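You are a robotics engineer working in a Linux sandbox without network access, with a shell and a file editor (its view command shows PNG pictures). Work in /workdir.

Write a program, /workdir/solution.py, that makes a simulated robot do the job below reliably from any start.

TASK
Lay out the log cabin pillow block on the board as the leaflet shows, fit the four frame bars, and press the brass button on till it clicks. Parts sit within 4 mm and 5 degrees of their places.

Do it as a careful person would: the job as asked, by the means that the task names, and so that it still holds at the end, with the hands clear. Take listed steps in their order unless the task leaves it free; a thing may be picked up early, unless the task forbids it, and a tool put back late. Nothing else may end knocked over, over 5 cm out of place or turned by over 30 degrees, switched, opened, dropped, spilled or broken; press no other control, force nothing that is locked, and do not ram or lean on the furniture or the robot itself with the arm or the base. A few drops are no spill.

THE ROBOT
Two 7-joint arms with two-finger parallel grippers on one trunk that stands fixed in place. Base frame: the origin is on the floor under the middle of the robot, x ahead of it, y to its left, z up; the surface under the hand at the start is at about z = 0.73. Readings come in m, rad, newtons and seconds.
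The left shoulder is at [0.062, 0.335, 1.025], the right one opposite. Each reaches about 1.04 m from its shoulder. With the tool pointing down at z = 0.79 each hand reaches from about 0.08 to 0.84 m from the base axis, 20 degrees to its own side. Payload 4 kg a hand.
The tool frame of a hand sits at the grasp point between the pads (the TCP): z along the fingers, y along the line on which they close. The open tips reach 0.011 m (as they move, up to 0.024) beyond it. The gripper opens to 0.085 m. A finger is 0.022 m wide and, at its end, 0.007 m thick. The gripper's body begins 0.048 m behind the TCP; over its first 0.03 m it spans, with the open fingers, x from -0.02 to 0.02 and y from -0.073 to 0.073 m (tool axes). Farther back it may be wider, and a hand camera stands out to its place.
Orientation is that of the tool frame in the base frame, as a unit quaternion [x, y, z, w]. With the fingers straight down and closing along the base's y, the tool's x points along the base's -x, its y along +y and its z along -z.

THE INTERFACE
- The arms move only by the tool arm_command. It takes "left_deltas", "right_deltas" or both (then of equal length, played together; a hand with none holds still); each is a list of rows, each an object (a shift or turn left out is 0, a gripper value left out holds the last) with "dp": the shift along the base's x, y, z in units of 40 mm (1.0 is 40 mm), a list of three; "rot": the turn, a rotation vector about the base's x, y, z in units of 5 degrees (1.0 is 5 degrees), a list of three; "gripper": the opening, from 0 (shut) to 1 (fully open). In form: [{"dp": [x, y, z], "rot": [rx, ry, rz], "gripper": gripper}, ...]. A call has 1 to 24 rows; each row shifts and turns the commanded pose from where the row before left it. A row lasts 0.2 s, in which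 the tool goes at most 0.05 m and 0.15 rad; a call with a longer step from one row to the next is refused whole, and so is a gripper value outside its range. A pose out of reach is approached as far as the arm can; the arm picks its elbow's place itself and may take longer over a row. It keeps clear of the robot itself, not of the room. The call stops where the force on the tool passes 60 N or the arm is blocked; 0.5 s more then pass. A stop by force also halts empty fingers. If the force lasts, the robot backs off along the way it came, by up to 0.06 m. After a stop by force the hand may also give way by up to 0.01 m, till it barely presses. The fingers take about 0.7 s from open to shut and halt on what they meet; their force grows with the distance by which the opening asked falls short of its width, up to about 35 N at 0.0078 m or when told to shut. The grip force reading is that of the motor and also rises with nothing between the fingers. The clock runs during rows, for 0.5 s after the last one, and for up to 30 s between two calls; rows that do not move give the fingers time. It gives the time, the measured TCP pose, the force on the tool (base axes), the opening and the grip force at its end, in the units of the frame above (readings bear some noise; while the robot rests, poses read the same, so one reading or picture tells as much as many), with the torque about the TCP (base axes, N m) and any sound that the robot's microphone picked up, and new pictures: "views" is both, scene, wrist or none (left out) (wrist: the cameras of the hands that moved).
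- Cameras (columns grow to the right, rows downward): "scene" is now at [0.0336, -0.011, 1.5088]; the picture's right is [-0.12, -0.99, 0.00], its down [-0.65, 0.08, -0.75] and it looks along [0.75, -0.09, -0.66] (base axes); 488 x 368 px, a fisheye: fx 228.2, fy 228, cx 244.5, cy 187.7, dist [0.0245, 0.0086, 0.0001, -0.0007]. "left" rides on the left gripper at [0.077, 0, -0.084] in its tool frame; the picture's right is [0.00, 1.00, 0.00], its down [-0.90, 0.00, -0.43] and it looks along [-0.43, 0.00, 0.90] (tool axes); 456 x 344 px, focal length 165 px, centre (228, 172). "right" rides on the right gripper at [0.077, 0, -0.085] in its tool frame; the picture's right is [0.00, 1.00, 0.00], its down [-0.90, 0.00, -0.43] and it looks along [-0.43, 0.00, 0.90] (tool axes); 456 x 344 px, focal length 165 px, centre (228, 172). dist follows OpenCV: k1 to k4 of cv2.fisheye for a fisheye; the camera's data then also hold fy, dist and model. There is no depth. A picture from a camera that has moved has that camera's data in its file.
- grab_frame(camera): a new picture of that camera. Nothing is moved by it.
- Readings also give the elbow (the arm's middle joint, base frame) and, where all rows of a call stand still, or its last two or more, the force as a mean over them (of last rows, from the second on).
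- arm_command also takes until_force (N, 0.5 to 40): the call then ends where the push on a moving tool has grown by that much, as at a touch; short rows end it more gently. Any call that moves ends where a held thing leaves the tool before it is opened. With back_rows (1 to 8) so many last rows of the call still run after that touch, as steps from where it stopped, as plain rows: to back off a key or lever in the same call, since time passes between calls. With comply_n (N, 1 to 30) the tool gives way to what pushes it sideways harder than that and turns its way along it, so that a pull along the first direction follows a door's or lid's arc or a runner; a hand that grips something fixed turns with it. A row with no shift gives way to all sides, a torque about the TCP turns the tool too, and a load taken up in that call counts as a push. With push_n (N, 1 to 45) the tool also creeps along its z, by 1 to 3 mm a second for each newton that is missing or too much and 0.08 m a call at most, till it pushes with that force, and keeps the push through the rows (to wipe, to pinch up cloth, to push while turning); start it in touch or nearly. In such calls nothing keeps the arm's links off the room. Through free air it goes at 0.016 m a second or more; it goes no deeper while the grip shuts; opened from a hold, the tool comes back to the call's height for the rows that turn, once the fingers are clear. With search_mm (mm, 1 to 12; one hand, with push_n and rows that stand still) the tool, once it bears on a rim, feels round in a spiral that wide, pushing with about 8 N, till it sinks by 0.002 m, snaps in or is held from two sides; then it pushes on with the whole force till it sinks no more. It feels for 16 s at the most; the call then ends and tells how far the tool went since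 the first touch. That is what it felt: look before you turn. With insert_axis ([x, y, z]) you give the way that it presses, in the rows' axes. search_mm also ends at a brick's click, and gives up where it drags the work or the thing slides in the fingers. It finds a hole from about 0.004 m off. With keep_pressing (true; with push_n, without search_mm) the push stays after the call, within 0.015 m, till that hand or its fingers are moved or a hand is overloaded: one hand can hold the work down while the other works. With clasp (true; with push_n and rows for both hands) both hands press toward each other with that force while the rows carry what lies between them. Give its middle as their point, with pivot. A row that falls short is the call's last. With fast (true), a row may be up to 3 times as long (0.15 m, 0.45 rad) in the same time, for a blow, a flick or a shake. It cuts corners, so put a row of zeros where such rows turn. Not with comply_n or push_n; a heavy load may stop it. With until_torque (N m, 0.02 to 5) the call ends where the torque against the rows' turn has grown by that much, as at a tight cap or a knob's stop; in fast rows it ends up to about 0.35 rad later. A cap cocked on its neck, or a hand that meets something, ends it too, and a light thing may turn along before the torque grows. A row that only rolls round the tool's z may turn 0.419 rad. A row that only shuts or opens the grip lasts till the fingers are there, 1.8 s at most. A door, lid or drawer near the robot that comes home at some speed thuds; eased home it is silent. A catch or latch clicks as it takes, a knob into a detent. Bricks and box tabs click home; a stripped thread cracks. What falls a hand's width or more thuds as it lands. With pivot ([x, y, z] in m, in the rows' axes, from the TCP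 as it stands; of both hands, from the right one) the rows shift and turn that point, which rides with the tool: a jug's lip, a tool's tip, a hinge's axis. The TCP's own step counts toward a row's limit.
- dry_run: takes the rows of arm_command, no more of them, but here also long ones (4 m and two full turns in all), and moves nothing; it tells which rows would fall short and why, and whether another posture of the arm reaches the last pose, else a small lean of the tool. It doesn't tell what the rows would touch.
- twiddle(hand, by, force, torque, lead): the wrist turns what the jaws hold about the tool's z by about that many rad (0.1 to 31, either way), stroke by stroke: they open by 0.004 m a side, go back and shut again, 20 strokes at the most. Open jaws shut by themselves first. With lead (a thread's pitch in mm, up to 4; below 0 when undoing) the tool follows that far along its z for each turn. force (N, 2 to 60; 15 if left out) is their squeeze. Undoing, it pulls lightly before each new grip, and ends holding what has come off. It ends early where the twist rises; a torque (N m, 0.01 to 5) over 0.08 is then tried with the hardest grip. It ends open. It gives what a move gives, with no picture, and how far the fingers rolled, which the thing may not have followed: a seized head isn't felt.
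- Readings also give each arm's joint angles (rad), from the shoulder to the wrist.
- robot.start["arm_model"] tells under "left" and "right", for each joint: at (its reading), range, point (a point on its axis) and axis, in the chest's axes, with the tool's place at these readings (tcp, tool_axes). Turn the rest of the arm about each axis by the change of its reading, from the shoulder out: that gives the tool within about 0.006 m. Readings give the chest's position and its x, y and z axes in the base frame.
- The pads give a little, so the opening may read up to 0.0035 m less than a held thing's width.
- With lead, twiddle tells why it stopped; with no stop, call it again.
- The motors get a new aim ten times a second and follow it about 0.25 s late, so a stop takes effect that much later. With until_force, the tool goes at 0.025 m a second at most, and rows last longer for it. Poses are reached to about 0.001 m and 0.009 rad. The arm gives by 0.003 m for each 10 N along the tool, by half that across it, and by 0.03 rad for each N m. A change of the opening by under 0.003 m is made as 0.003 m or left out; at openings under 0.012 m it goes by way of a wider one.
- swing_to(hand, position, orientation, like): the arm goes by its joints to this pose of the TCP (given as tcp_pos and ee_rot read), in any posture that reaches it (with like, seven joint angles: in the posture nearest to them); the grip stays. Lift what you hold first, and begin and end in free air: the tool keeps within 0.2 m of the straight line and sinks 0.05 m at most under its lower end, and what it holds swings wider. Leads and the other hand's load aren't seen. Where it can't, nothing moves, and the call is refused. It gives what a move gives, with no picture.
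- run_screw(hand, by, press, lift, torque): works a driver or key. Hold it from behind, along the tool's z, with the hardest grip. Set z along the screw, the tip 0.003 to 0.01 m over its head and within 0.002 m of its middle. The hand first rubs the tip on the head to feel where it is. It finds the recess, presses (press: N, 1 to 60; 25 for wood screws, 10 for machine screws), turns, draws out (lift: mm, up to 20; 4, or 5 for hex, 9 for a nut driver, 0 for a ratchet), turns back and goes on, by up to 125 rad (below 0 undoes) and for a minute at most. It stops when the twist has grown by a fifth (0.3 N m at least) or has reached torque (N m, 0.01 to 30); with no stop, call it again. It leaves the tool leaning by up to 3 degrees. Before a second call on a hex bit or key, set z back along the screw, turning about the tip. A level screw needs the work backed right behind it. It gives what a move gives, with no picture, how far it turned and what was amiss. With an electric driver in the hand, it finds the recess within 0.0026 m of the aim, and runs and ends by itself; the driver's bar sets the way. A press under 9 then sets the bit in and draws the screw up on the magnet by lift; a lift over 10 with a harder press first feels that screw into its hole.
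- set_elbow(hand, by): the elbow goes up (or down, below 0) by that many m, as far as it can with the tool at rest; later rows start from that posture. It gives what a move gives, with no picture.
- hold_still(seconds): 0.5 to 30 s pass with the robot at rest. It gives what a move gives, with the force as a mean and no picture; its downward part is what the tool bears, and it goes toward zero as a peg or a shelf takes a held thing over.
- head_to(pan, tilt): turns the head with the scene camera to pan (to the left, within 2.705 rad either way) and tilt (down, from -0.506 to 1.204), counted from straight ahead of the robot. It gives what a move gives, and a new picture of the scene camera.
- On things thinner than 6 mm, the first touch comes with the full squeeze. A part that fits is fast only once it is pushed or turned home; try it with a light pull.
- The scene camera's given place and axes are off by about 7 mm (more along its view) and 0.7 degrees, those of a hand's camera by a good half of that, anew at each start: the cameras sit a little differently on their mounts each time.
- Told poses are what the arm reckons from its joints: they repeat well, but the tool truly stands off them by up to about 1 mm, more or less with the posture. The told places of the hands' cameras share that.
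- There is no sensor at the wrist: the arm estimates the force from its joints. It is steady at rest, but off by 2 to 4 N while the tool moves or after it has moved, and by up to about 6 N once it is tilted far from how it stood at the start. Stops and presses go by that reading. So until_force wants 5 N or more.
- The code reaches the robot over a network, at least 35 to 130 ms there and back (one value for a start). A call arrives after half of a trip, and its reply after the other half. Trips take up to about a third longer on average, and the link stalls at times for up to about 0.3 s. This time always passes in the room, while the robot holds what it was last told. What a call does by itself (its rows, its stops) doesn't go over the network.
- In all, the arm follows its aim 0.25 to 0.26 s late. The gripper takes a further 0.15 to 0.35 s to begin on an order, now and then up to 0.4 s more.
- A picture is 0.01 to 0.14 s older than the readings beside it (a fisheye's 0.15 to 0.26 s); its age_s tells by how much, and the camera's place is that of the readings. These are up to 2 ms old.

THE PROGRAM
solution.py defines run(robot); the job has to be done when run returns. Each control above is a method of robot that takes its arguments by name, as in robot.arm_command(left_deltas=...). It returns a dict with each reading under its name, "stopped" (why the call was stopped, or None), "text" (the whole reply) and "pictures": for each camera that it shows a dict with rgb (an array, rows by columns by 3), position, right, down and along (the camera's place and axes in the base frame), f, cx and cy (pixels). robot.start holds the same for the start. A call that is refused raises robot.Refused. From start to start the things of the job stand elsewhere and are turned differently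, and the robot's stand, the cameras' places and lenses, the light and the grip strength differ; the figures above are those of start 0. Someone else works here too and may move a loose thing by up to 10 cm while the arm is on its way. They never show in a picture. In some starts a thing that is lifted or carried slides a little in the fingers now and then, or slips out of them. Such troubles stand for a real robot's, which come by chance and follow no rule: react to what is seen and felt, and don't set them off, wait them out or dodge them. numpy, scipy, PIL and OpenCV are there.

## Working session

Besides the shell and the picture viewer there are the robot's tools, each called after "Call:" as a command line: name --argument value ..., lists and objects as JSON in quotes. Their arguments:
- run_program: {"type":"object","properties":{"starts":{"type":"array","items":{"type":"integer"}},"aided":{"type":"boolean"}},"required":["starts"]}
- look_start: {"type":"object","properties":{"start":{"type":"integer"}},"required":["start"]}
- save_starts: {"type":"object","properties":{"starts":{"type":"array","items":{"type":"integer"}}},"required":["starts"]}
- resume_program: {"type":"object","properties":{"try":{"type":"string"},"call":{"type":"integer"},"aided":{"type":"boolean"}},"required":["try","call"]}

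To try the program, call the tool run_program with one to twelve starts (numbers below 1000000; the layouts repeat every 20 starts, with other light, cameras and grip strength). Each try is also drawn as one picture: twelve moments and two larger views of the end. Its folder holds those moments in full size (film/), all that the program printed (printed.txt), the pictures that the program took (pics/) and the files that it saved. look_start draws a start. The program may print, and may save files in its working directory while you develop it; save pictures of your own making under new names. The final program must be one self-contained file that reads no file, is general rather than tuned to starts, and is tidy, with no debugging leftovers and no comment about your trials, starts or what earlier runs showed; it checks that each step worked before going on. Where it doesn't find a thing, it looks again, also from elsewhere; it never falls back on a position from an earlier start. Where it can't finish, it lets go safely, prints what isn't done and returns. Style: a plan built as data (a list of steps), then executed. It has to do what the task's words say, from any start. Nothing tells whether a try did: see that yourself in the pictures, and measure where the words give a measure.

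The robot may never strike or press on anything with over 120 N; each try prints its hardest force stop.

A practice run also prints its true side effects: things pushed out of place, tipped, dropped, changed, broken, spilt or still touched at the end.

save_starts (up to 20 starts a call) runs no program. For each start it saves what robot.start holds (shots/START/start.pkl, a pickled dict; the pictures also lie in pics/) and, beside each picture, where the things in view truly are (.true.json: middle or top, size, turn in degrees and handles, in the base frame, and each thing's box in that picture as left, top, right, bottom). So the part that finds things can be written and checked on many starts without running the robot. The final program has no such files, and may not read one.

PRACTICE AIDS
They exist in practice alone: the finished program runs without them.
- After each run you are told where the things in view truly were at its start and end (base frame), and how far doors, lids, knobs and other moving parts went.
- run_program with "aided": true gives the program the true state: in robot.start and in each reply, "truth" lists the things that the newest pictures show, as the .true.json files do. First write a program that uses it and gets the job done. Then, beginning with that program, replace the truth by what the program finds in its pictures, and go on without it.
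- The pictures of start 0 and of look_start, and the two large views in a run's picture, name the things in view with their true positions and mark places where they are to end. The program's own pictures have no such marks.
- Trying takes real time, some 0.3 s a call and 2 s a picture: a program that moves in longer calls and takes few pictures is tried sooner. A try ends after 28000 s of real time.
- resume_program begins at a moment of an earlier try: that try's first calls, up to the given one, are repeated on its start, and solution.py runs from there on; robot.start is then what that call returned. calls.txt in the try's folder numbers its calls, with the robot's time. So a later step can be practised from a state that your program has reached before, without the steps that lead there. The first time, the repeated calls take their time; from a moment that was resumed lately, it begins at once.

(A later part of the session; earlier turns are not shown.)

Call:
run_program --starts '[0,2,3]' --aided true

```text
start 0: the program ran to its end; ended at 691 s after 338 calls; force stops 0; side effects: none; picture: runs/012_start0/film.png
truly, at the start (base frame, m): patchwork board middle [0.412, 0.049, 0.748], turned -90.0 degrees; middle patch middle [0.319, -0.172, 0.745], turned -3.0 degrees; short calico strip middle [0.416, 0.247, 0.745], turned -90.0 degrees; long calico strip middle [0.26, 0.438, 0.745], turned -90.0 degrees; short calico strip middle [0.27, -0.265, 0.745], turned -89.0 degrees; long calico strip middle [0.424, -0.166, 0.745], turned -89.0 degrees; short calico strip middle [0.312, 0.274, 0.745], turned -90.0 degrees; long calico strip middle [0.312, 0.413, 0.745], turned -90.0 degrees; short calico strip middle [0.427, -0.305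, 0.745], turned -89.0 degrees; long calico strip middle [0.323, -0.294, 0.745], turned -89.0 degrees; short calico strip middle [0.26, 0.3, 0.745], turned -90.0 degrees; long calico strip middle [0.416, 0.387, 0.745], turned -90.0 degrees; short calico strip middle [0.374, -0.273, 0.745], turned -89.0 degrees; long calico strip middle [0.364, 0.35, 0.745], turned -90.0 degrees; frame bar middle [0.468, 0.35, 0.746], turned -90.0 degrees; frame bar middle [0.478, -0.241, 0.746], turned -89.0 degrees
truly, at the end (base frame, m): patchwork board middle [0.411, 0.046, 0.748], turned -90.0 degrees; middle patch middle [0.412, 0.046, 0.75], turned 0.0 degrees; short calico strip middle [0.412, 0.009, 0.75], turned 0.0 degrees; long calico strip middle [0.375, 0.033, 0.75], turned -90.0 degrees; short calico strip middle [0.4, 0.082, 0.75], turned -180.0 degrees; long calico strip middle [0.449, 0.045, 0.75], turned -90.0 degrees; short calico strip middle [0.412, -0.017, 0.75], turned 0.0 degrees; long calico strip middle [0.349, 0.032, 0.75], turned -90.0 degrees; short calico strip middle [0.399, 0.108, 0.75], turned 180.0 degrees; long calico strip middle [0.475, 0.045, 0.75], turned -90.0 degrees; short calico strip middle [0.411, -0.044, 0.75], turned 180.0 degrees; long calico strip middle [0.323, 0.033, 0.75], turned -90.0 degrees; short calico strip middle [0.399, 0.134, 0.75], turned 180.0 degrees; long calico strip middle [0.5, 0.046, 0.75], turned -90.0 degrees; frame bar middle [0.298, 0.037, 0.751], turned -91.0 degrees; frame bar middle [0.42, -0.067, 0.751], turned 179.0 degrees

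start 2: the program ran to its end; ended at 1111 s after 588 calls; force stops 0; side effects: remnant basket was pushed out of place; picture: runs/012_start2/film.png
truly, at the start (base frame, m): patchwork board middle [0.546, 0.06, 0.748], turned -92.0 degrees; middle patch middle [0.419, -0.155, 0.745], turned -90.0 degrees; short calico strip middle [0.566, 0.247, 0.745], turned -90.0 degrees; long calico strip middle [0.41, 0.438, 0.745], turned -90.0 degrees; short calico strip middle [0.41, -0.27, 0.745], turned -90.0 degrees; long calico strip middle [0.566, -0.174, 0.745], turned -90.0 degrees; short calico strip middle [0.462, 0.274, 0.745], turned -90.0 degrees; long calico strip middle [0.462, 0.413, 0.745], turned -90.0 degrees; short calico strip middle [0.566, -0.313, 0.745], turned -90.0 degrees; long calico strip middle [0.462, -0.3, 0.745], turned -90.0 degrees; short calico strip middle [0.41, 0.3, 0.745], turned -90.0 degrees; long calico strip middle [0.566, 0.387, 0.745], turned -90.0 degrees; short calico strip middle [0.514, -0.28, 0.745], turned -90.0 degrees; long calico strip middle [0.514, 0.35, 0.745], turned -90.0 degrees; frame bar middle [0.618, 0.35, 0.746], turned -90.0 degrees; frame bar middle [0.739, -0.28, 0.739], turned -90.0 degrees
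truly, at the end (base frame, m): patchwork board middle [0.537, 0.198, 0.748], turned -95.0 degrees; middle patch middle [0.537, 0.198, 0.75], turned -94.0 degrees; short calico strip middle [0.535, 0.161, 0.75], turned -4.0 degrees; long calico strip middle [0.5, 0.187, 0.75], turned -94.0 degrees; short calico strip middle [0.527, 0.236, 0.75], turned 176.0 degrees; long calico strip middle [0.574, 0.195, 0.75], turned -94.0 degrees; short calico strip middle [0.533, 0.135, 0.75], turned -4.0 degrees; long calico strip middle [0.474, 0.189, 0.75], turned -94.0 degrees; short calico strip middle [0.528, 0.262, 0.75], turned 176.0 degrees; long calico strip middle [0.6, 0.194, 0.75], turned -94.0 degrees; short calico strip middle [0.532, 0.109, 0.75], turned -4.0 degrees; long calico strip middle [0.447, 0.191, 0.75], turned -94.0 degrees; short calico strip middle [0.53, 0.288, 0.75], turned 176.0 degrees; long calico strip middle [0.626, 0.193, 0.75], turned -94.0 degrees; frame bar middle [0.424, 0.197, 0.751], turned -94.0 degrees; frame bar middle [0.742, -0.28, 0.739], turned -89.0 degrees
long yellow strip: the fingers met something beside the long yellow strip
short blue strip: the fingers met something beside the short blue strip
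frame bar: the fingers met something beside the frame bar
frame bar: the bar doesn't go onto its dowels
frame bar: the bar doesn't go onto its dowels
frame bar: the bar doesn't go onto its dowels
frame bar: the bar doesn't go onto its dowels
frame bar: the bar doesn't go onto its dowels
frame bar: the bar doesn't go onto its dowels
frame bar: the bar doesn't go onto its dowels
Traceback (most recent call last):
  File "solution.py", line 1241, in run
    _run(Counted(robot))
    ~~~~^^^^^^^^^^^^^^^^
  File "solution.py", line 1207, in run
    job.do(step)
    ~~~~~~^^^^^^
  File "solution.py", line 1200, in do
    raise Trouble(f"the {step.part.name} won't go into its place")
<run_path>.Trouble: the frame bar won't go into its place

start 3: the program ran to its end; ended at 380 s after 191 calls; force stops 0; side effects: none; picture: runs/012_start3/film.png
truly, at the start (base frame, m): patchwork board middle [0.424, 0.057, 0.748], turned -89.0 degrees; middle patch middle [0.352, -0.164, 0.745], turned -54.0 degrees; short calico strip middle [0.466, 0.247, 0.745], turned -90.0 degrees; long calico strip middle [0.31, 0.438, 0.745], turned -90.0 degrees; short calico strip middle [0.31, -0.27, 0.745], turned -90.0 degrees; long calico strip middle [0.466, -0.174, 0.745], turned -90.0 degrees; short calico strip middle [0.362, 0.274, 0.745], turned -90.0 degrees; long calico strip middle [0.362, 0.413, 0.745], turned -90.0 degrees; short calico strip middle [0.466, -0.313, 0.745], turned -90.0 degrees; long calico strip middle [0.362, -0.3, 0.745], turned -90.0 degrees; short calico strip middle [0.31, 0.3, 0.745], turned -90.0 degrees; long calico strip middle [0.466, 0.387, 0.745], turned -90.0 degrees; short calico strip middle [0.414, -0.28, 0.745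], turned -90.0 degrees; long calico strip middle [0.414, 0.35, 0.745], turned -90.0 degrees; frame bar middle [0.518, 0.35, 0.746], turned -90.0 degrees; frame bar middle [0.518, -0.25, 0.746], turned -90.0 degrees
truly, at the end (base frame, m): patchwork board middle [0.427, 0.057, 0.748], turned -89.0 degrees; middle patch middle [0.428, 0.057, 0.75], turned -88.0 degrees; short calico strip middle [0.43, 0.021, 0.75], turned 2.0 degrees; long calico strip middle [0.391, 0.043, 0.75], turned -87.0 degrees; short calico strip middle [0.414, 0.094, 0.75], turned -178.0 degrees; long calico strip middle [0.465, 0.058, 0.75], turned -88.0 degrees; short calico strip middle [0.432, -0.006, 0.75], turned 1.0 degrees; long calico strip middle [0.366, 0.043, 0.75], turned -87.0 degrees; short calico strip middle [0.413, 0.12, 0.75], turned -179.0 degrees; long calico strip middle [0.362, -0.3, 0.745], turned -90.0 degrees; short calico strip middle [0.31, 0.3, 0.745], turned -90.0 degrees; long calico strip middle [0.466, 0.387, 0.745], turned -90.0 degrees; short calico strip middle [0.414, -0.28, 0.745], turned -90.0 degrees; long calico strip middle [0.414, 0.35, 0.745], turned -90.0 degrees; frame bar middle [0.518, 0.35, 0.746], turned -90.0 degrees; frame bar middle [0.518, -0.25, 0.746], turned -90.0 degrees
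short blue strip: the fingers met something beside the short blue strip
short blue strip: the fingers met something beside the short blue strip
short blue strip: the fingers met something beside the short blue strip
short blue strip: the fingers met something beside the short blue strip
short blue strip: the fingers met something beside the short blue strip
short blue strip: the fingers met something beside the short blue strip
Traceback (most recent call last):
  File "solution.py", line 1241, in run
    _run(Counted(robot))
    ~~~~^^^^^^^^^^^^^^^^
  File "solution.py", line 1207, in run
    job.do(step)
    ~~~~~~^^^^^^
  File "solution.py", line 1200, in do
    raise Trouble(f"the {step.part.name} won't go into its place")
<run_path>.Trouble: the short blue strip won't go into its place
```

```bash
cd /workdir; ls; ls runs | tail -8; wc -l src/*; cat src/00_head.py src/10_kit.py src/20_geom.py src/30_hand.py
```

```text
dev
pics
runs
shots
solution.py
src
start0
007_start1
008_start1
009_start1
010_start1
011_start1
012_start0
012_start2
012_start3
   21 src/00_head.py
   65 src/10_kit.py
   67 src/20_geom.py
  159 src/30_hand.py
  127 src/40_shot.py
   93 src/50_board.py
  159 src/60_parts.py
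   76 src/70_grips.py
  440 src/80_job.py
 1207 total
"""Lays out the log cabin pillow block, fits its four frame bars and presses the brass button on.

The job is the list PLAN, one step for each part in the leaflet's order. Each hand camera is first
calibrated against the board. Every part is then found and measured in pictures, watched while it
is carried, and checked where it was put before the next step begins.

Poses are 4 x 4 matrices in the base frame; lengths are in m and angles in degrees. A part's frame
lies in its middle, with x along its length and z up. The board's frame lies in the middle of its
top, with x away from the robot.
"""
from dataclasses import dataclass
from itertools import product

import cv2
import numpy as np
from scipy.ndimage import gaussian_filter1d, map_coordinates, rank_filter
from scipy.optimize import least_squares
from scipy.spatial.transform import Rotation

MM = 0.001

# ---------------------------------------------------------------------------- the kit and the plan

TABLE_Z = 0.73
BOARD_SIDE, BOARD_THICK = 256 * MM, 12 * MM
TRAY_FLOOR = 7 * MM
POST_HEIGHT, DOWEL_HEIGHT = 23.5 * MM, 15 * MM
BLOCK_HEIGHT = 16 * MM


@dataclass(frozen=True)
class Part:
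    name: str
    kind: str
    colour: str
    size: tuple
    rounding: float = 0.0
    holes: tuple = ()           # (x, radius) of each hole through it


@dataclass(frozen=True)
class Step:
    action: str
    part: Part
    x: float                    # the part's place in the board's frame
    y: float
    turn: float


def strip(name, length):
    return Part(f"{name} strip", "strip", name.split()[1], (length * MM, 26 * MM, BLOCK_HEIGHT), 2.5 * MM)


BOARD = Part("board", "board", "white", (BOARD_SIDE, BOARD_SIDE, BOARD_THICK))
PATCH = Part("middle patch", "patch", "red", (48 * MM, 48 * MM, BLOCK_HEIGHT), 2.5 * MM, ((0.0, 4.75 * MM),))
BAR = Part("frame bar", "bar", "brown", (225 * MM, 20 * MM, 18 * MM), 0.0,
           ((-80 * MM, 3.65 * MM), (80 * MM, 3.65 * MM)))
BUTTON = Part("brass button", "button", "brass", (24 * MM, 24 * MM, 12 * MM), 1.5 * MM)

PLAN = [Step(action, part, x * MM, y * MM, turn) for action, part, x, y, turn in [
    ("thread", PATCH, 0, 0, 0),
    ("lay", strip("short yellow", 48), 0, -37, 0),
    ("lay", strip("long yellow", 74), -37, -13, 90),
    ("lay", strip("short teal", 74), -13, 37, 0),
    ("lay", strip("long teal", 100), 37, 0, 90),
    ("lay", strip("short pink", 100), 0, -63, 0),
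    ("lay", strip("long pink", 126), -63, -13, 90),
    ("lay", strip("short blue", 126), -13, 63, 0),
    ("lay", strip("long blue", 152), 63, 0, 90),
    ("lay", strip("short white", 152), 0, -89, 0),
    ("lay", strip("long white", 178), -89, -13, 90),
    ("lay", strip("short green", 178), -13, 89, 0),
    ("lay", strip("long green", 204), 89, 0, 90),
    ("fit", BAR, 113, 10, 90),
    ("fit", BAR, 10, -113, 0),
    ("fit", BAR, -113, -10, 90),
    ("fit", BAR, -10, 113, 0),
    ("press", BUTTON, 0, 0, 0),
]]
DOWELS = [(step.x + x * (step.turn == 0), step.y + x * (step.turn == 90), 0.0)
          for step in PLAN if step.part is BAR for x, _ in BAR.holes]


class Trouble(Exception):
    """A move or a check went wrong; the step may be tried again."""


# ---------------------------------------------------------------------------- poses

def shift(x=0.0, y=0.0, z=0.0):
    pose = np.eye(4)
    pose[:3, 3] = x, y, z
    return pose


def turn(x=0.0, y=0.0, z=0.0):
    """The turn by this rotation vector, in degrees."""
    pose = np.eye(4)
    pose[:3, :3] = cv2.Rodrigues(np.radians([x, y, z], dtype=float))[0]
    return pose


def nudge(pose, by):
    """The pose after a shift (mm) and a turn (degrees) in its own axes."""
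    return pose @ shift(*np.multiply(by[:3], MM)) @ turn(*by[3:6])


def inverse(pose):
    return np.linalg.inv(pose)


def carry(pose, points):
    """Points given in the pose's frame, in the frame that the pose is given in."""
    return np.asarray(points, float) @ pose[:3, :3].T + pose[:3, 3]


def turn_between(start, end):
    return Rotation.from_matrix(end[:3, :3] @ start[:3, :3].T).as_rotvec(degrees=True)


def blend(start, end, share):
    pose = turn(*share * turn_between(start, end)) @ start
    pose[:3, 3] = start[:3, 3] + share * (end[:3, 3] - start[:3, 3])
    return pose


def heading(pose):
    return np.degrees(np.arctan2(pose[1, 0], pose[0, 0]))


def wrapped(angle, period=360.0):
    return (angle + period / 2) % period - period / 2


def flat(x, y, z, yaw=0.0):
    return shift(x, y, z) @ turn(z=yaw)


def raised(pose, by):
    return shift(z=by) @ pose


def distance(a, b):
    return float(np.linalg.norm(a[:3, 3] - b[:3, 3]))


def tool_at(x, y, z, yaw, lean=0.0):
    """The tool pointing down, its camera on the side that `yaw` names (0: away from the robot).

    `lean` tips it about the line on which the fingers close; above 0 the wrist goes to the camera's side.
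    """
    return flat(x, y, z, yaw) @ turn(x=180) @ turn(y=-lean)


# ---------------------------------------------------------------------------- the arms

FULL_OPENING = 0.085
FINGER_HALF_WIDTH, FINGER_THICK = 11 * MM, 7 * MM
WRIST_BEHIND_TCP = 0.31
WRIST_RANGE = (0.262, 0.722)    # from the shoulder; nearer than this, the elbow swings far out
MOST_ROWS = 24


def tip_reach(opening):
    """How far the finger tips reach beyond the TCP; they move on an arc."""
    return np.sqrt(0.0575 ** 2 - (opening / 2 - 0.0055) ** 2) - 0.0334


def lowest_tip(tool, opening):
    """The height of the lowest corner of the finger tips."""
    side = opening / 2 + FINGER_THICK
    corners = list(product((-FINGER_HALF_WIDTH, FINGER_HALF_WIDTH), (-side, side), [tip_reach(opening)]))
    return carry(tool, corners)[:, 2].min()


def tips_at(tool, z, opening):
    """The tool moved up or down until its finger tips are at this height."""
    return raised(tool, z - lowest_tip(tool, opening))


def blend_tool(start, end, share):
    """A tool pose between two others. The wrist never turns through its stop, which lies at a heading of 180."""
    swing = heading(end) - heading(start)
    level_end = turn(z=-swing) @ end
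    level_end[:3, 3] = end[:3, 3]
    pose = blend(start, level_end, share)
    pose[:3, :3] = turn(z=share * swing)[:3, :3] @ pose[:3, :3]
    return pose


def way_through(poses, step):
    """Evenly spaced tool poses along these, eased in and out."""
    def rows_for(start, end):
        return max(distance(start, end) / step, np.linalg.norm(turn_between(start, end)) / 6.5, 1e-6)

    marks = np.cumsum([0.0] + [rows_for(*leg) for leg in zip(poses, poses[1:])])
    count = int(np.ceil(marks[-1]))
    speeds = np.ones(count) if count < 3 else np.r_[0.5, np.ones(count - 1), 0.5]
    legs = np.interp(np.cumsum(speeds) / speeds.sum() * marks[-1], marks, range(len(poses))).clip(0, len(poses) - 1 - 1e-9)
    return [blend_tool(poses[int(leg)], poses[int(leg) + 1], leg % 1) for leg in legs]


def camera_pose(picture):
    pose = shift(*picture["position"])
    axes = np.column_stack([picture["right"], picture["down"], picture["along"]])
    pose[:3, :3] = Rotation.from_matrix(axes).as_matrix()
    return pose


class Hand:
    """One arm with its gripper and its camera."""

    def __init__(self, robot, side):
        self.robot, self.side = robot, side
        self.outward = 1 if side == "left" else -1
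        self.reply = robot.start
        model = robot.start["arm_model"][side]
        self.shoulder = np.add(model["point"][1], robot.start["chest position"])
        self.aim = shift(*self.read("tcp_pos"))         # the commanded pose
        self.aim[:3, :3] = Rotation.from_matrix(np.transpose(model["tool_axes"])).as_matrix()
        self.told_mount = inverse(self.aim) @ camera_pose(robot.start["pictures"][side])
        self.mount = self.told_mount
        self.board = None           # the board's pose as this arm reckons it
        self.white = None           # the board's colour as this camera sees it
        self.shot = None            # the latest picture
        self.heard = []

    def read(self, name):
        return self.reply[f"{self.side}_{name}"]

    @property
    def pose(self):
        pose = shift(*self.read("tcp_pos"))
        pose[:3, :3] = Rotation.from_quat(self.read("ee_rot")).as_matrix()
        return pose

    @property
    def opening(self):
        return self.read("grip_width")

    def wrist_distance(self, tool):
        return float(np.linalg.norm(carry(tool, [0, 0, -WRIST_BEHIND_TCP]) - self.shoulder))

    def reaches(self, tool):
        return WRIST_RANGE[0] <= self.wrist_distance(tool) <= WRIST_RANGE[1]

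    def within_reach(self, tool):
        """The pose slid toward or away from the shoulder as little as the arm needs."""
        for _ in range(100):
            if self.reaches(tool):
                break
            away = carry(tool, [0, 0, -WRIST_BEHIND_TCP])[:2] - self.shoulder[:2]
            sign = 1 if self.wrist_distance(tool) < WRIST_RANGE[0] else -1
            tool = shift(*sign * 5 * MM * away / np.linalg.norm(away)) @ tool
        return tool

    def move(self, *goals, step=0.04, look=False, **options):
        """Goes through the goals, each a pose, a list of poses to pass, or an opening of the fingers.

        Returns whether the move ran to its end; with `look`, self.shot is a picture taken there.
        """
        rows = []
        for goal in goals:
            if np.isscalar(goal):
                rows.append({"gripper": float(np.clip(goal / FULL_OPENING, 0, 1))})
                continue
            for pose in way_through([self.aim, *(goal if isinstance(goal, list) else [goal])], step):
                rows.append({"dp": ((pose[:3, 3] - self.aim[:3, 3]) / 0.04).tolist(),
                             "rot": (turn_between(self.aim, pose) / 5).tolist()})
                self.aim = pose
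        if look:
            rows.append({})
        while rows:
            batch, rows = rows[:MOST_ROWS], rows[MOST_ROWS:]
            self.command(batch, views="wrist" if look and not rows else "none", **options)
            if self.reply["stopped"]:
                return False
        if look:
            self.shot = Shot(self)
        return True

    def command(self, rows, **options):
        self.reply = self.robot.arm_command(**{f"{self.side}_deltas": rows}, **options)
        if "heard" in self.reply:
            self.heard.append(str(self.reply["heard"]))
        if self.reply["stopped"] or "push_n" in options:
            self.aim = self.pose

    def go(self, *goals, **options):
        """A move through free air."""
        if not self.move(*goals, **options):
            raise Trouble(f"the {self.side} arm stopped: {self.reply['stopped']}")

    def settle(self, goal):
        """Takes out most of what the joints' friction has left between the tool and the goal."""
        for _ in range(3):
            if np.linalg.norm((self.pose - goal)[:2, 3]) < 0.45 * MM and abs(turn_between(self.pose, goal)[2]) < 0.25:
                return
            self.aim = blend(self.aim, self.pose, 0.7)
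            self.go(goal)

    def unwind(self):
        """Turns the last joint toward the middle of its range, so that all later turns are free."""
        axis = self.robot.start["arm_model"][self.side]["axis"][6]
        quarter = -np.sign(axis[2]) * np.clip(np.degrees(self.read("joint angles")[6]), -90, 90)
        self.command([{"rot": [0, 0, quarter / 5 / 14]}] * 14)
        self.aim = self.pose

    def raise_elbow(self):
        """Stands the elbow above the line from shoulder to wrist, clear of the wall."""
        self.reply = self.robot.set_elbow(hand=self.side, by=0.2)
```

```bash
cd /workdir; cat src/40_shot.py src/50_board.py
```

```text
# ---------------------------------------------------------------------------- pictures

class Shot:
    """A picture of a hand camera, with the tool's pose and opening at that moment."""

    def __init__(self, hand):
        picture = hand.reply.get("pictures", {}).get(hand.side) \
            or hand.robot.grab_frame(camera=hand.side)["pictures"][hand.side]
        self.hand = hand
        self.rgb = picture["rgb"].astype(np.float32)
        self.focal = picture["f"]
        self.centre = np.array([picture["cx"], picture["cy"]]) - 0.5
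        self.tool = camera_pose(picture) @ inverse(hand.told_mount)
        self.tool[:3, 3] = hand.read("tcp_pos")
        self.opening = hand.opening
        self.clear = self.clear_of_gripper()
        self.likenesses = {}

    @property
    def camera(self):
        return self.tool @ self.hand.mount

    def project(self, points, camera=None):
        seen = carry(inverse(self.camera if camera is None else camera), points)
        return self.centre + self.focal * seen[..., :2] / np.maximum(seen[..., 2:], 5 * MM)

    def clear_of_gripper(self):
        """1 where the picture shows the room, 0 where the gripper may hide it."""
        gap, tip = self.opening / 2, tip_reach(self.opening)
        boxes = [((-0.03, 0.03), (-0.04, 0.04), (-0.09, -0.058))]
        for side in (-1, 1):
            boxes.append(((-0.012, 0.012), (side * (gap - 0.5 * MM), side * (gap + 0.010)), (tip - 0.04, tip + MM)))
            boxes.append(((-0.015, 0.015), (side * (gap - 0.5 * MM), side * (gap + 0.026)), (tip - 0.06, tip - 0.036)))
            boxes.append(((-0.02, 0.02), (side * (gap / 2 + 0.004), side * 0.075), (-0.085, tip - 0.05)))
        clear = np.ones(self.rgb.shape[:2], np.uint8)
        for box in boxes:
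            corners = self.project(carry(self.tool, list(product(*box))))
            cv2.fillConvexPoly(clear, cv2.convexHull(corners.round().astype(np.int32)), 0)
        return cv2.erode(clear, np.ones((3, 3)), borderValue=0)

    def sample(self, image, pixels):
        return map_coordinates(image, [pixels[..., 1], pixels[..., 0]], order=1, mode="constant")


def plan_grid(middle, half_x, half_y, cell):
    """Points of a level grid round `middle`, rows along the base's x and columns along its y."""
    xs, ys = np.arange(-half_x, half_x, cell), np.arange(-half_y, half_y, cell)
    return np.stack(np.meshgrid(xs, ys, [0.0], indexing="ij"), -1)[:, :, 0] + middle


def plan_view(image, pixels):
    return cv2.remap(image, *np.moveaxis(pixels.astype(np.float32), -1, 0), cv2.INTER_LINEAR)


def head_pixels(picture, points):
    seen = carry(inverse(camera_pose(picture)), points)
    off_axis = np.maximum(np.linalg.norm(seen[..., :2], axis=-1), 1e-9)
    angle = np.arctan2(off_axis, seen[..., 2])
    if picture.get("model") == "fisheye":
        radius = angle * (1 + sum(k * angle ** (2 * n + 2) for n, k in enumerate(picture["dist"])))
    else:
        radius = np.tan(np.minimum(angle, 1.5))
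    focal = [picture["f"], picture.get("fy", picture["f"])]
    return np.array([picture["cx"], picture["cy"]]) - 0.5 + focal * seen[..., :2] * (radius / off_axis)[..., None]


def box_means(image, yaw, cell, boxes):
    """For every cell of a plan view, the image's mean over each box (x, y, length, width) set there at this yaw."""
    side = int(np.hypot(*image.shape)) + 2
    spin = cv2.getRotationMatrix2D(((image.shape[1] - 1) / 2, (image.shape[0] - 1) / 2), -yaw, 1)
    spin[:, 2] += (side - np.array(image.shape[::-1])) / 2
    spun = cv2.warpAffine(image, spin, (side, side))
    means = []
    for x, y, length, width in boxes:
        mean = cv2.blur(spun, (int(width / cell) | 1, int(length / cell) | 1))
        back = spin + [[0, 0, y / cell], [0, 0, x / cell]]
        means.append(cv2.warpAffine(mean, back, image.shape[::-1], flags=cv2.INTER_LINEAR | cv2.WARP_INVERSE_MAP))
    return np.array(means)


def peak_along(scores, offsets):
    """For each row of scores, the offset of its highest point and the score there."""
    rows = np.arange(len(scores))
    best = scores[:, 1:-1].argmax(1) + 1
    before, top, after = (scores[rows, best + k] for k in (-1, 0, 1))
    between = np.clip(0.5 * (after - before) / np.maximum(2 * top - before - after, 1e-9), -1, 1)
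    return offsets[best] + between * (offsets[1] - offsets[0]), top


@dataclass
class Edges:
    """Points of a model, and where the edges that belong to them were found in one picture."""
    shot: Shot
    points: np.ndarray
    pixels: np.ndarray
    normals: np.ndarray
    weights: np.ndarray         # 0 where no edge was found
    group: np.ndarray           # the side or the hole that each point belongs to

    def misses(self, pose, camera=None):
        """How far, in pixels, each model point lies outside the edge found for it."""
        return ((self.shot.project(carry(pose, self.points), camera) - self.pixels) * self.normals).sum(1)

    def agree(self, pose):
        return (self.weights > 0) & (np.abs(self.misses(pose)) < 1.2)


def refine(edges_at, pose, spread, reaches):
    """Moves a model onto the edges that edges_at(pose, reach) finds, in ever narrower searches.

    `spread` tells how far it may well be off along and about its own axes. Returns the pose and the last edges.
    """
    values, spread = np.zeros(7), np.array([*spread, 0.3])      # the last value: pixels by which edges seem drawn in

    def misses(values):
        return np.concatenate([e.misses(nudge(pose, values)) - values[6] for e in edges])

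    for reach in reaches:
        edges = edges_at(nudge(pose, values), reach)
        slopes = np.column_stack([misses(values + 0.01 * unit) - misses(values) for unit in np.eye(7)]) / 0.01
        for _ in range(6):
            miss = misses(values)
            weights = np.concatenate([e.weights for e in edges]) / (1 + (3 * miss / reach) ** 2)
            values = values - np.linalg.solve(slopes.T * weights @ slopes + np.diag(0.25 / spread ** 2),
                                              slopes.T * weights @ miss + 0.25 * values / spread ** 2)
    return nudge(pose, values), edges

# ---------------------------------------------------------------------------- finding the board

def board_in_head_picture(picture):
    """The board's rough pose, or None: an evenly bright square with darker ground on its sides."""
    cell, half, rim = 4 * MM, BOARD_SIDE / 2, 12 * MM
    grid = plan_grid([0.55, 0.0, TABLE_Z + BOARD_THICK], 0.48, 0.6, cell)
    paleness = plan_view(picture["rgb"].min(2).astype(np.float32), head_pixels(picture, grid))
    roughness = np.abs(paleness - cv2.GaussianBlur(paleness, (0, 0), 3))
    best = (0.25, None)
    for yaw in range(-45, 45, 2):
        bands = [box for at in (half - rim, half + rim) for sign in (-1, 1)
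                 for box in ((sign * at, 0, rim, 1.7 * half), (0, sign * at, 1.7 * half, rim))]
        means = box_means(paleness, yaw, cell, bands)
        rough = box_means(roughness, yaw, cell, [(0, 0, 1.5 * half, 1.5 * half)])[0]
        steps = (means[:4] - means[4:]) / (means[:4].mean(0) + 20)
        score = (steps.mean(0) + steps.min(0)) / 2 - 2 * rough / (means[:4].mean(0) + 20)
        if score.max() > best[0]:
            best = (score.max(), flat(*grid.reshape(-1, 3)[score.argmax()], yaw))
    return best[1]


def board_edges(shot, board, reach):
    """Looks for the step from the pale board to its ground, up to `reach` pixels from where it is expected."""
    along = np.linspace(-0.47, 0.47, 48) * BOARD_SIDE
    side = np.column_stack([np.full_like(along, BOARD_SIDE / 2), along, 0 * along])
    points = np.vstack([carry(turn(z=90 * k), side) for k in range(4)])
    ahead = np.vstack([carry(turn(z=90 * k), side + [0, MM, 0]) for k in range(4)])
    pixels = shot.project(carry(board, points))
    tangents = shot.project(carry(board, ahead)) - pixels
    normals = tangents[:, ::-1] * [-1, 1] / np.maximum(np.linalg.norm(tangents, axis=1), 1e-9)[:, None]
    offsets = np.arange(-reach - 3, reach + 3.1, 0.25)
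    lines = pixels[:, None] + offsets[:, None] * normals[:, None]
    paleness = shot.sample(shot.rgb.min(2), lines)
    steps = -4 * gaussian_filter1d(paleness, 3, axis=1, order=1)
    offset, strength = peak_along(steps[:, 12:-12], offsets[12:-12])
    pixels = pixels + offset[:, None] * normals
    inside = shot.sample(shot.rgb.min(2), pixels - 2.5 * normals)
    seen = shot.sample(shot.clear.astype(np.float32), lines).min(1) > 0.9
    found = (inside > 0.55 * np.percentile(inside[seen], 80) if seen.any() else seen) & (inside > 70) \
        & (strength > 0.06 * inside)
    return Edges(shot, points[seen], pixels[seen], normals[seen], found[seen], np.repeat(range(4), len(along))[seen])


def fit_board(shot, board, laid=(), reaches=(6, 3, 1.5), lift=0.01):
    """The board's pose refined in one picture, or None where too little agrees.

    `laid` lists the parts on it, each with its pose in the board's frame; they serve as landmarks.
    """
    framed = [round(np.arctan2(place[1, 3], place[0, 3]) / (np.pi / 2)) % 4 for part, place in laid if part is BAR]

    def edges_at(pose, reach):
        edges = [board_edges(shot, pose, reach)]
        edges[0].weights = edges[0].weights & ~np.isin(edges[0].group, framed)
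        for part, place in laid:
            edges.append(part_edges(shot, part, pose @ place, reach))
            edges[-1].points = carry(place, edges[-1].points)
            edges[-1].weights *= 0.5 if part is BAR else 0.1
        return edges

    board, edges = refine(edges_at, board, (30, 30, lift, 0.01, 0.01, 20), reaches)
    agree = np.concatenate([e.agree(board) for e in edges])
    normals = np.concatenate([e.normals for e in edges])[agree]
    shot.stats = (agree.mean().round(2), np.linalg.eigvalsh(normals.T @ normals)[0].round())
    return board if agree.mean() > 0.4 and np.linalg.eigvalsh(normals.T @ normals)[0] > 12 else None


def calibrate(hand, shots, board):
    """Fits the camera's mount and the board's place to pictures from several sides. Returns the board's pose."""
    for reach in (12, 6, 3, 2):
        edges = [board_edges(shot, board, reach) for shot in shots]

        def unpack(values):
            return nudge(hand.mount, values[:6]), nudge(board, [*values[6:8], 0, 0, 0, values[8]])

        def misses(values):
            mount, pose = unpack(values)
            return np.concatenate([e.misses(pose, e.shot.tool @ mount)[e.weights] + values[9] for e in edges]
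                                  + [0.02 * values[:9], values[9:]])

        hand.mount, board = unpack(least_squares(misses, np.zeros(10), loss="cauchy", f_scale=reach / 6).x)
    if sum(np.bincount(e.group[e.agree(board)], minlength=4) for e in edges).min() < 40:
        raise Trouble(f"the {hand.side} camera's pictures of the board don't agree")
    spots = plan_grid([0, 0, 0], 0.09, 0.09, 0.01).reshape(-1, 3)
    colours = []
    for shot in shots:
        shot.clear = shot.clear_of_gripper()
        pixels = shot.project(carry(board, spots))
        pixels = pixels[shot.sample(shot.clear, pixels) > 0]
        colours.append(np.column_stack([shot.sample(shot.rgb[..., k], pixels) for k in range(3)]))
    hand.white = np.median(np.vstack(colours), axis=0)
    return board
```

```bash
cd /workdir; cat src/60_parts.py src/70_grips.py
```

```text
# ---------------------------------------------------------------------------- finding the parts

# With the board taken as white: hue and how far it may stray, range of saturation, range of brightness.
COLOURS = {
    "red": (0, 14, (0.42, 2), (0.2, 3)),
    "yellow": (51, 10, (0.47, 2), (0.45, 3)),
    "teal": (188, 15, (0.36, 2), (0.18, 3)),
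    "pink": (335, 22, (0.11, 0.5), (0.45, 3)),
    "blue": (226, 14, (0.38, 2), (0.18, 3)),
    "white": (0, 360, (-1, 0.15), (0.68, 3)),
    "green": (122, 28, (0.17, 2), (0.15, 0.95)),
    "brown": (18, 11, (0.17, 0.75), (0.1, 1.1)),
    "brass": (44, 13, (0.47, 2), (0.15, 3)),
}


def likeness(shot, colour):
    """How well each pixel fits this colour, from 0 to 1."""
    def within(values, low, high, softness):
        return np.clip(0.5 + np.minimum(values - low, high - values) / softness, 0, 1)

    if colour not in shot.likenesses:
        balanced = cv2.GaussianBlur(shot.rgb, (0, 0), 0.7) / shot.hand.white
        hue, saturation, brightness = cv2.split(cv2.cvtColor(balanced, cv2.COLOR_RGB2HSV))
        middle, stray, saturations, brightnesses = COLOURS[colour]
        shot.likenesses[colour] = within(wrapped(hue - middle), -stray, stray, 6) \
            * within(saturation, *saturations, 0.08) * within(brightness, *brightnesses, 0.1)
    return shot.likenesses[colour]


def rim_of(part):
    """Points round the part and its holes, seen from above: (points, outward directions, group numbers)."""
    half = np.array(part.size[:2]) / 2 - part.rounding
    angles = np.radians(np.arange(0, 360, 15))
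    circle = np.column_stack([np.cos(angles), np.sin(angles), 0 * angles])
    rims = []
    if part.kind == "button":
        rims += [(arc * half[0], arc) for arc in np.split(np.roll(circle, 3, axis=0), 4)]
    else:
        for axis, sign in ((0, 1), (1, 1), (0, -1), (1, -1)):
            span = half[1 - axis] - 1.5 * MM
            points = np.zeros((max(9, int(span / (1.25 * MM))), 3))
            points[:, axis], points[:, 1 - axis] = sign * half[axis], np.linspace(-span, span, len(points))
            rims.append((points, np.tile(sign * np.eye(3)[axis], (len(points), 1))))
    rims += [(circle * radius + [x, 0, 0], -circle) for x, radius in part.holes]
    groups = np.repeat(range(len(rims)), [len(points) for points, _ in rims])
    return np.vstack([points for points, _ in rims]), np.vstack([out for _, out in rims]), groups


def part_edges(shot, part, pose, reach):
    """Looks for the edges of the part's top, up to `reach` pixels from where this pose puts them.

    An edge is the first step away from the colour that the top has beside it. It counts for less
    where the face below it shows, since that face may be as bright as the top.
    """
    def pixels_of(points):
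        return shot.project(carry(pose, points))

    def colours_at(pixels):
        colours = np.stack([shot.sample(shot.rgb[..., k], pixels) for k in range(3)], -1)
        return colours - 0.6 * colours.mean(-1, keepdims=True)

    def without_dots(values, rank):
        return np.concatenate([rank_filter(values[group == side], rank, 7, mode="mirror", axes=0)
                               for side in np.unique(group)])

    rim, outward, group = rim_of(part)
    rounding = np.where(group < 4, part.rounding, 0)[:, None]
    top = rim + [0, 0, part.size[2] / 2]
    along = np.cross([0, 0, 1], outward)
    grazing = np.cross(along, carry(inverse(pose), shot.camera[:3, 3]) - top)
    grazing = np.where(grazing[:, 2:] > 0, grazing, outward + [0, 0, 0.3])
    points = top + rounding * (grazing / np.linalg.norm(grazing, axis=1)[:, None] - [0, 0, 1])
    pixels = pixels_of(points)
    tangents = pixels_of(points + MM * along) - pixels
    normals = tangents[:, ::-1] * [-1, 1] / np.maximum(np.linalg.norm(tangents, axis=1), 1e-9)[:, None]
    face = ((pixels_of(points - [0, 0, 1] * (part.size[2] - 2 * rounding)) - pixels) * normals).sum(1).clip(0) * (group < 4)

    offsets = np.arange(-reach - 3, reach + 3.1, 0.25)
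    lines = pixels[:, None] + offsets[:, None] * normals[:, None]
    inside = without_dots(colours_at(pixels_of(top - outward * (6.5 * MM - rounding))[:, None]), 3)
    unlike = 1 - shot.sample(likeness(shot, part.colour), lines)
    apart = without_dots(np.linalg.norm(colours_at(lines) - inside, axis=-1) + 25 * (reach - 1.5) * unlike, 1)
    slope = 4 * gaussian_filter1d(apart, 2, axis=1, order=1)[:, 12:-12]
    apart -= np.minimum.accumulate(apart, axis=1)
    first = np.clip(1.4 - 2 * apart[:, 4:-20] / np.maximum(apart[:, 20:-4], 1), 0, 1)
    offset, strength = peak_along(slope * first, offsets[12:-12])
    seen = shot.sample(shot.clear.astype(np.float32), lines[:, 8:-8]).min(1) > 0.9
    weight = (strength > 2) * np.minimum(1, 8 / np.bincount(group, seen).clip(1)[group]) / (1 + face.clip(0, 3) ** 2)
    pixels = pixels + offset[:, None] * normals
    return Edges(shot, points[seen], pixels[seen], normals[seen], weight[seen], group[seen])


# How far a part may well be from where it is expected, along and about its own axes (mm, degrees).
LYING = (30, 30, 0.05, 0.02, 0.02, 30)
LOOSE = (30, 30, 20, 1, 8, 30)
IN_HAND = (10, 0.3, 2, 0.05, 3, 0.3)


def fit_part(shots, part, pose, spread=LYING, reaches=(7, 4, 2, 1.5)):
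    """The part's pose refined in these pictures, or None where they don't bear it out."""
    pose, edges = refine(lambda pose, reach: [part_edges(shot, part, pose, reach) for shot in shots], pose, spread, reaches)
    seen = sum(np.bincount(e.group, minlength=6) for e in edges)[:4]
    agreed = sum(np.bincount(e.group[e.agree(pose)], minlength=6) for e in edges)[:4]
    shares = agreed[seen >= 4] / seen[seen >= 4]
    fill = max(filling(shot, part, pose) for shot in shots)
    shots[-1].stats = (shares.round(1), round(fill, 2)); shots[-1].fitted = pose
    return pose if len(shares) >= 2 and shares.mean() > 0.6 and fill > 0.55 else None


def likeness_from_above(shot, colour, grid):
    """The likeness to this colour at the points of a 2 mm grid, and which of them are in sight."""
    pixels = shot.project(grid)
    like = plan_view(likeness(shot, colour), pixels)
    if colour == "white":       # its small orange flowers tell the cloth from the bare board
        red, _, blue = cv2.split(plan_view(shot.rgb / shot.hand.white, pixels))
        spots = cv2.morphologyEx((red - blue) / np.maximum(red, 0.3), cv2.MORPH_TOPHAT, np.ones((5, 5)))
        spots -= np.maximum(*(cv2.morphologyEx(spots, cv2.MORPH_OPEN, np.ones(line)) for line in ((1, 7), (7, 1))))
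        like = cv2.morphologyEx(like, cv2.MORPH_CLOSE, np.ones((5, 5))) * np.clip(cv2.blur(spots, (7, 7)) / 0.008 - 0.75, 0, 1)
    return like, plan_view(shot.clear.astype(np.float32), pixels)


def filling(shot, part, pose):
    """The share of the part's top that shows the part's colour; 0 where it is mostly out of sight."""
    top = plan_grid([0, 0, part.size[2] / 2], *(0.8 * np.array(part.size[:2]) / 2), 2 * MM)
    like, clear = likeness_from_above(shot, part.colour, carry(pose, top))
    return float((like * clear).sum() / clear.sum()) if clear.mean() > 0.3 else 0.0


def covers(part, pose, points, margin=0.0):
    """Which of these points lie over or under the part."""
    return (np.abs(carry(inverse(pose), points)[..., :2]) < np.array(part.size[:2]) / 2 + margin).all(-1)


def sightings(shot, part, middle, half, ruled_out):
    """Likely places of the part, lying flat with its middle as high as `middle`: (score, pose), best first."""
    cell, margin = 2 * MM, 9 * MM
    grid = plan_grid(middle, half, half, cell)
    like, clear = likeness_from_above(shot, part.colour, grid)
    clear = clear * ~ruled_out(grid)
    like = like * clear + 0.3 * (1 - clear)
    length, width = part.size[:2]
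    end = min(14 * MM, length / 3)
    boxes = [(x * (length - end - 6 * MM) / 2, 0, end if x else 0.8 * length, 0.7 * width) for x in (-1, 0, 1)] \
        + [(x * (length / 2 + margin), 0, 6 * MM, width) for x in (-1, 1)] \
        + [(0, y * (width / 2 + margin), length, 6 * MM) for y in (-1, 1)]
    yaws = np.arange(0, spins_of(part)[1], max(3, int(0.4 / length)))
    scores = []
    for yaw in yaws:
        means = box_means(like, yaw, cell, boxes)
        scores.append((means[1] + means[:3].min(0)) / 2 - 0.5 * means[3:5].max(0) - 0.5 * means[5:].mean(0))
    best, yaw = np.max(scores, 0), yaws[np.argmax(scores, 0)]
    found = []
    while len(found) < 4 and best.max() > 0.35:
        at = np.unravel_index(best.argmax(), best.shape)
        found.append((float(best[at]), flat(*grid[at], yaw[at])))
        best[covers(part, found[-1][1], grid, 12 * MM)] = 0
    return found

# ---------------------------------------------------------------------------- choosing a grip

GRIP_DEPTH = {"strip": 8 * MM, "bar": 8 * MM, "patch": 10 * MM, "button": 8 * MM}
FINGER_ROOM = 5 * MM            # between each open finger and the part
WRIST_YAW = 140                 # either way from 0
CARRY_HEIGHT = 31 * MM          # of a part's underside over the board


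@dataclass
class Grip:
    hand: Hand
    tool: np.ndarray            # the tool's pose when the fingers close
    held: np.ndarray            # the part's pose in the tool's frame
    spin: float                 # the turn that makes no difference to the part, added to its place's


def place_of(step, board, spin=0.0):
    return board @ flat(step.x, step.y, step.part.size[2] / 2, step.turn + spin)


def spins_of(part):
    return range(0, 360, {"patch": 90, "button": 30}.get(part.kind, 180))


def choose_grip(hands, step, pose, crowding=lambda tool: 0.0):
    """The most upright and central grip across the part with which one hand reaches both it and its place."""
    part = step.part
    length, width, height = part.size
    offsets = [0.0] if part.kind in ("patch", "button") else np.array([0, -0.1, 0.1, -0.2, 0.2, -0.3, 0.3]) * length
    best = (np.inf, None)
    for lean, offset in product((0, -8, 8, -16, 16, -24, 24, -32, 32), offsets):
        in_part = tips_at(tool_at(offset, 0, 0, 0, lean), height / 2 - GRIP_DEPTH[part.kind], width)
        effort = abs(lean) + 40 * abs(offset) / length
        for hand, flip in product(hands, spins_of(part)):
            if effort >= best[0]:
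                continue
            for roll in (0, -7, 7, -14, 14, -20, 20):
                tool = pose @ turn(z=flip) @ shift(z=height / 4) @ turn(x=roll) @ shift(z=-height / 4) @ in_part
                if abs(heading(tool)) < WRIST_YAW and hand.reaches(tool) and hand.reaches(raised(tool, 0.05)):
                    break
            else:
                continue
            cost = effort + 3 * abs(roll) + crowding(tool) + abs(heading(tool) + 90 * hand.outward) / 60 \
                + 100 * max(0.0, hand.outward * (hand.board[1, 3] - pose[1, 3]))
            for spin in spins_of(part):
                goal = raised(place_of(step, hand.board, spin) @ in_part, 8 * MM)
                total = cost + abs(heading(goal) - heading(tool)) / 90
                if total < best[0] and abs(heading(goal)) < WRIST_YAW \
                        and hand.reaches(goal) and hand.reaches(raised(goal, CARRY_HEIGHT)):
                    best = (total, Grip(hand, tool, inverse(in_part), spin))
    if best[1] is None:
        raise Trouble(f"no hand reaches both the {part.name} and its place")
    return best[1]


def crowding_in(shot, part, pose):
    """A rating of tool poses by how much of the room for the open fingers other parts take up in this picture."""
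    colours = [colour for colour in COLOURS if colour != "white" or not covers(BOARD, shot.hand.board, pose[:3, 3], 0.02)]
    taken = np.max([likeness(shot, colour) for colour in colours], axis=0)
    finger = plan_grid([0, part.size[1] / 2 + FINGER_ROOM + FINGER_THICK / 2, 0], 15 * MM, 4 * MM, 2 * MM).reshape(-1, 3)

    def crowding(tool):
        tips = carry(inverse(pose), carry(tool, [0, 0, tip_reach(part.size[1])]))
        room = np.vstack([finger, finger * [1, -1, 1]]) + [0, 0, part.size[2] / 2]
        return 300 * shot.sample(taken, shot.project(carry(pose @ flat(*tips[:2], 0, heading(inverse(pose) @ tool)), room))).mean()

    return crowding


def view_of(hand, part, pose, yaw):
    """A pose from which the camera looks down on the part and sees both its ends; the shiny button, from aside."""
    ahead = 60 * MM if part is BUTTON else max(0.0, part.size[0] / 2 - 25 * MM)
    if part.kind in ("strip", "bar"):
        yaw = min((wrapped(heading(pose) + spin) for spin in (0, 180)), key=lambda way: abs(way - yaw) + 500 * (abs(way) > WRIST_YAW))
    return hand.within_reach(tips_at(tool_at(*pose[:3, 3], yaw) @ shift(ahead - hand.mount[0, 3]), pose[2, 3] + 0.085, 0.0))
```

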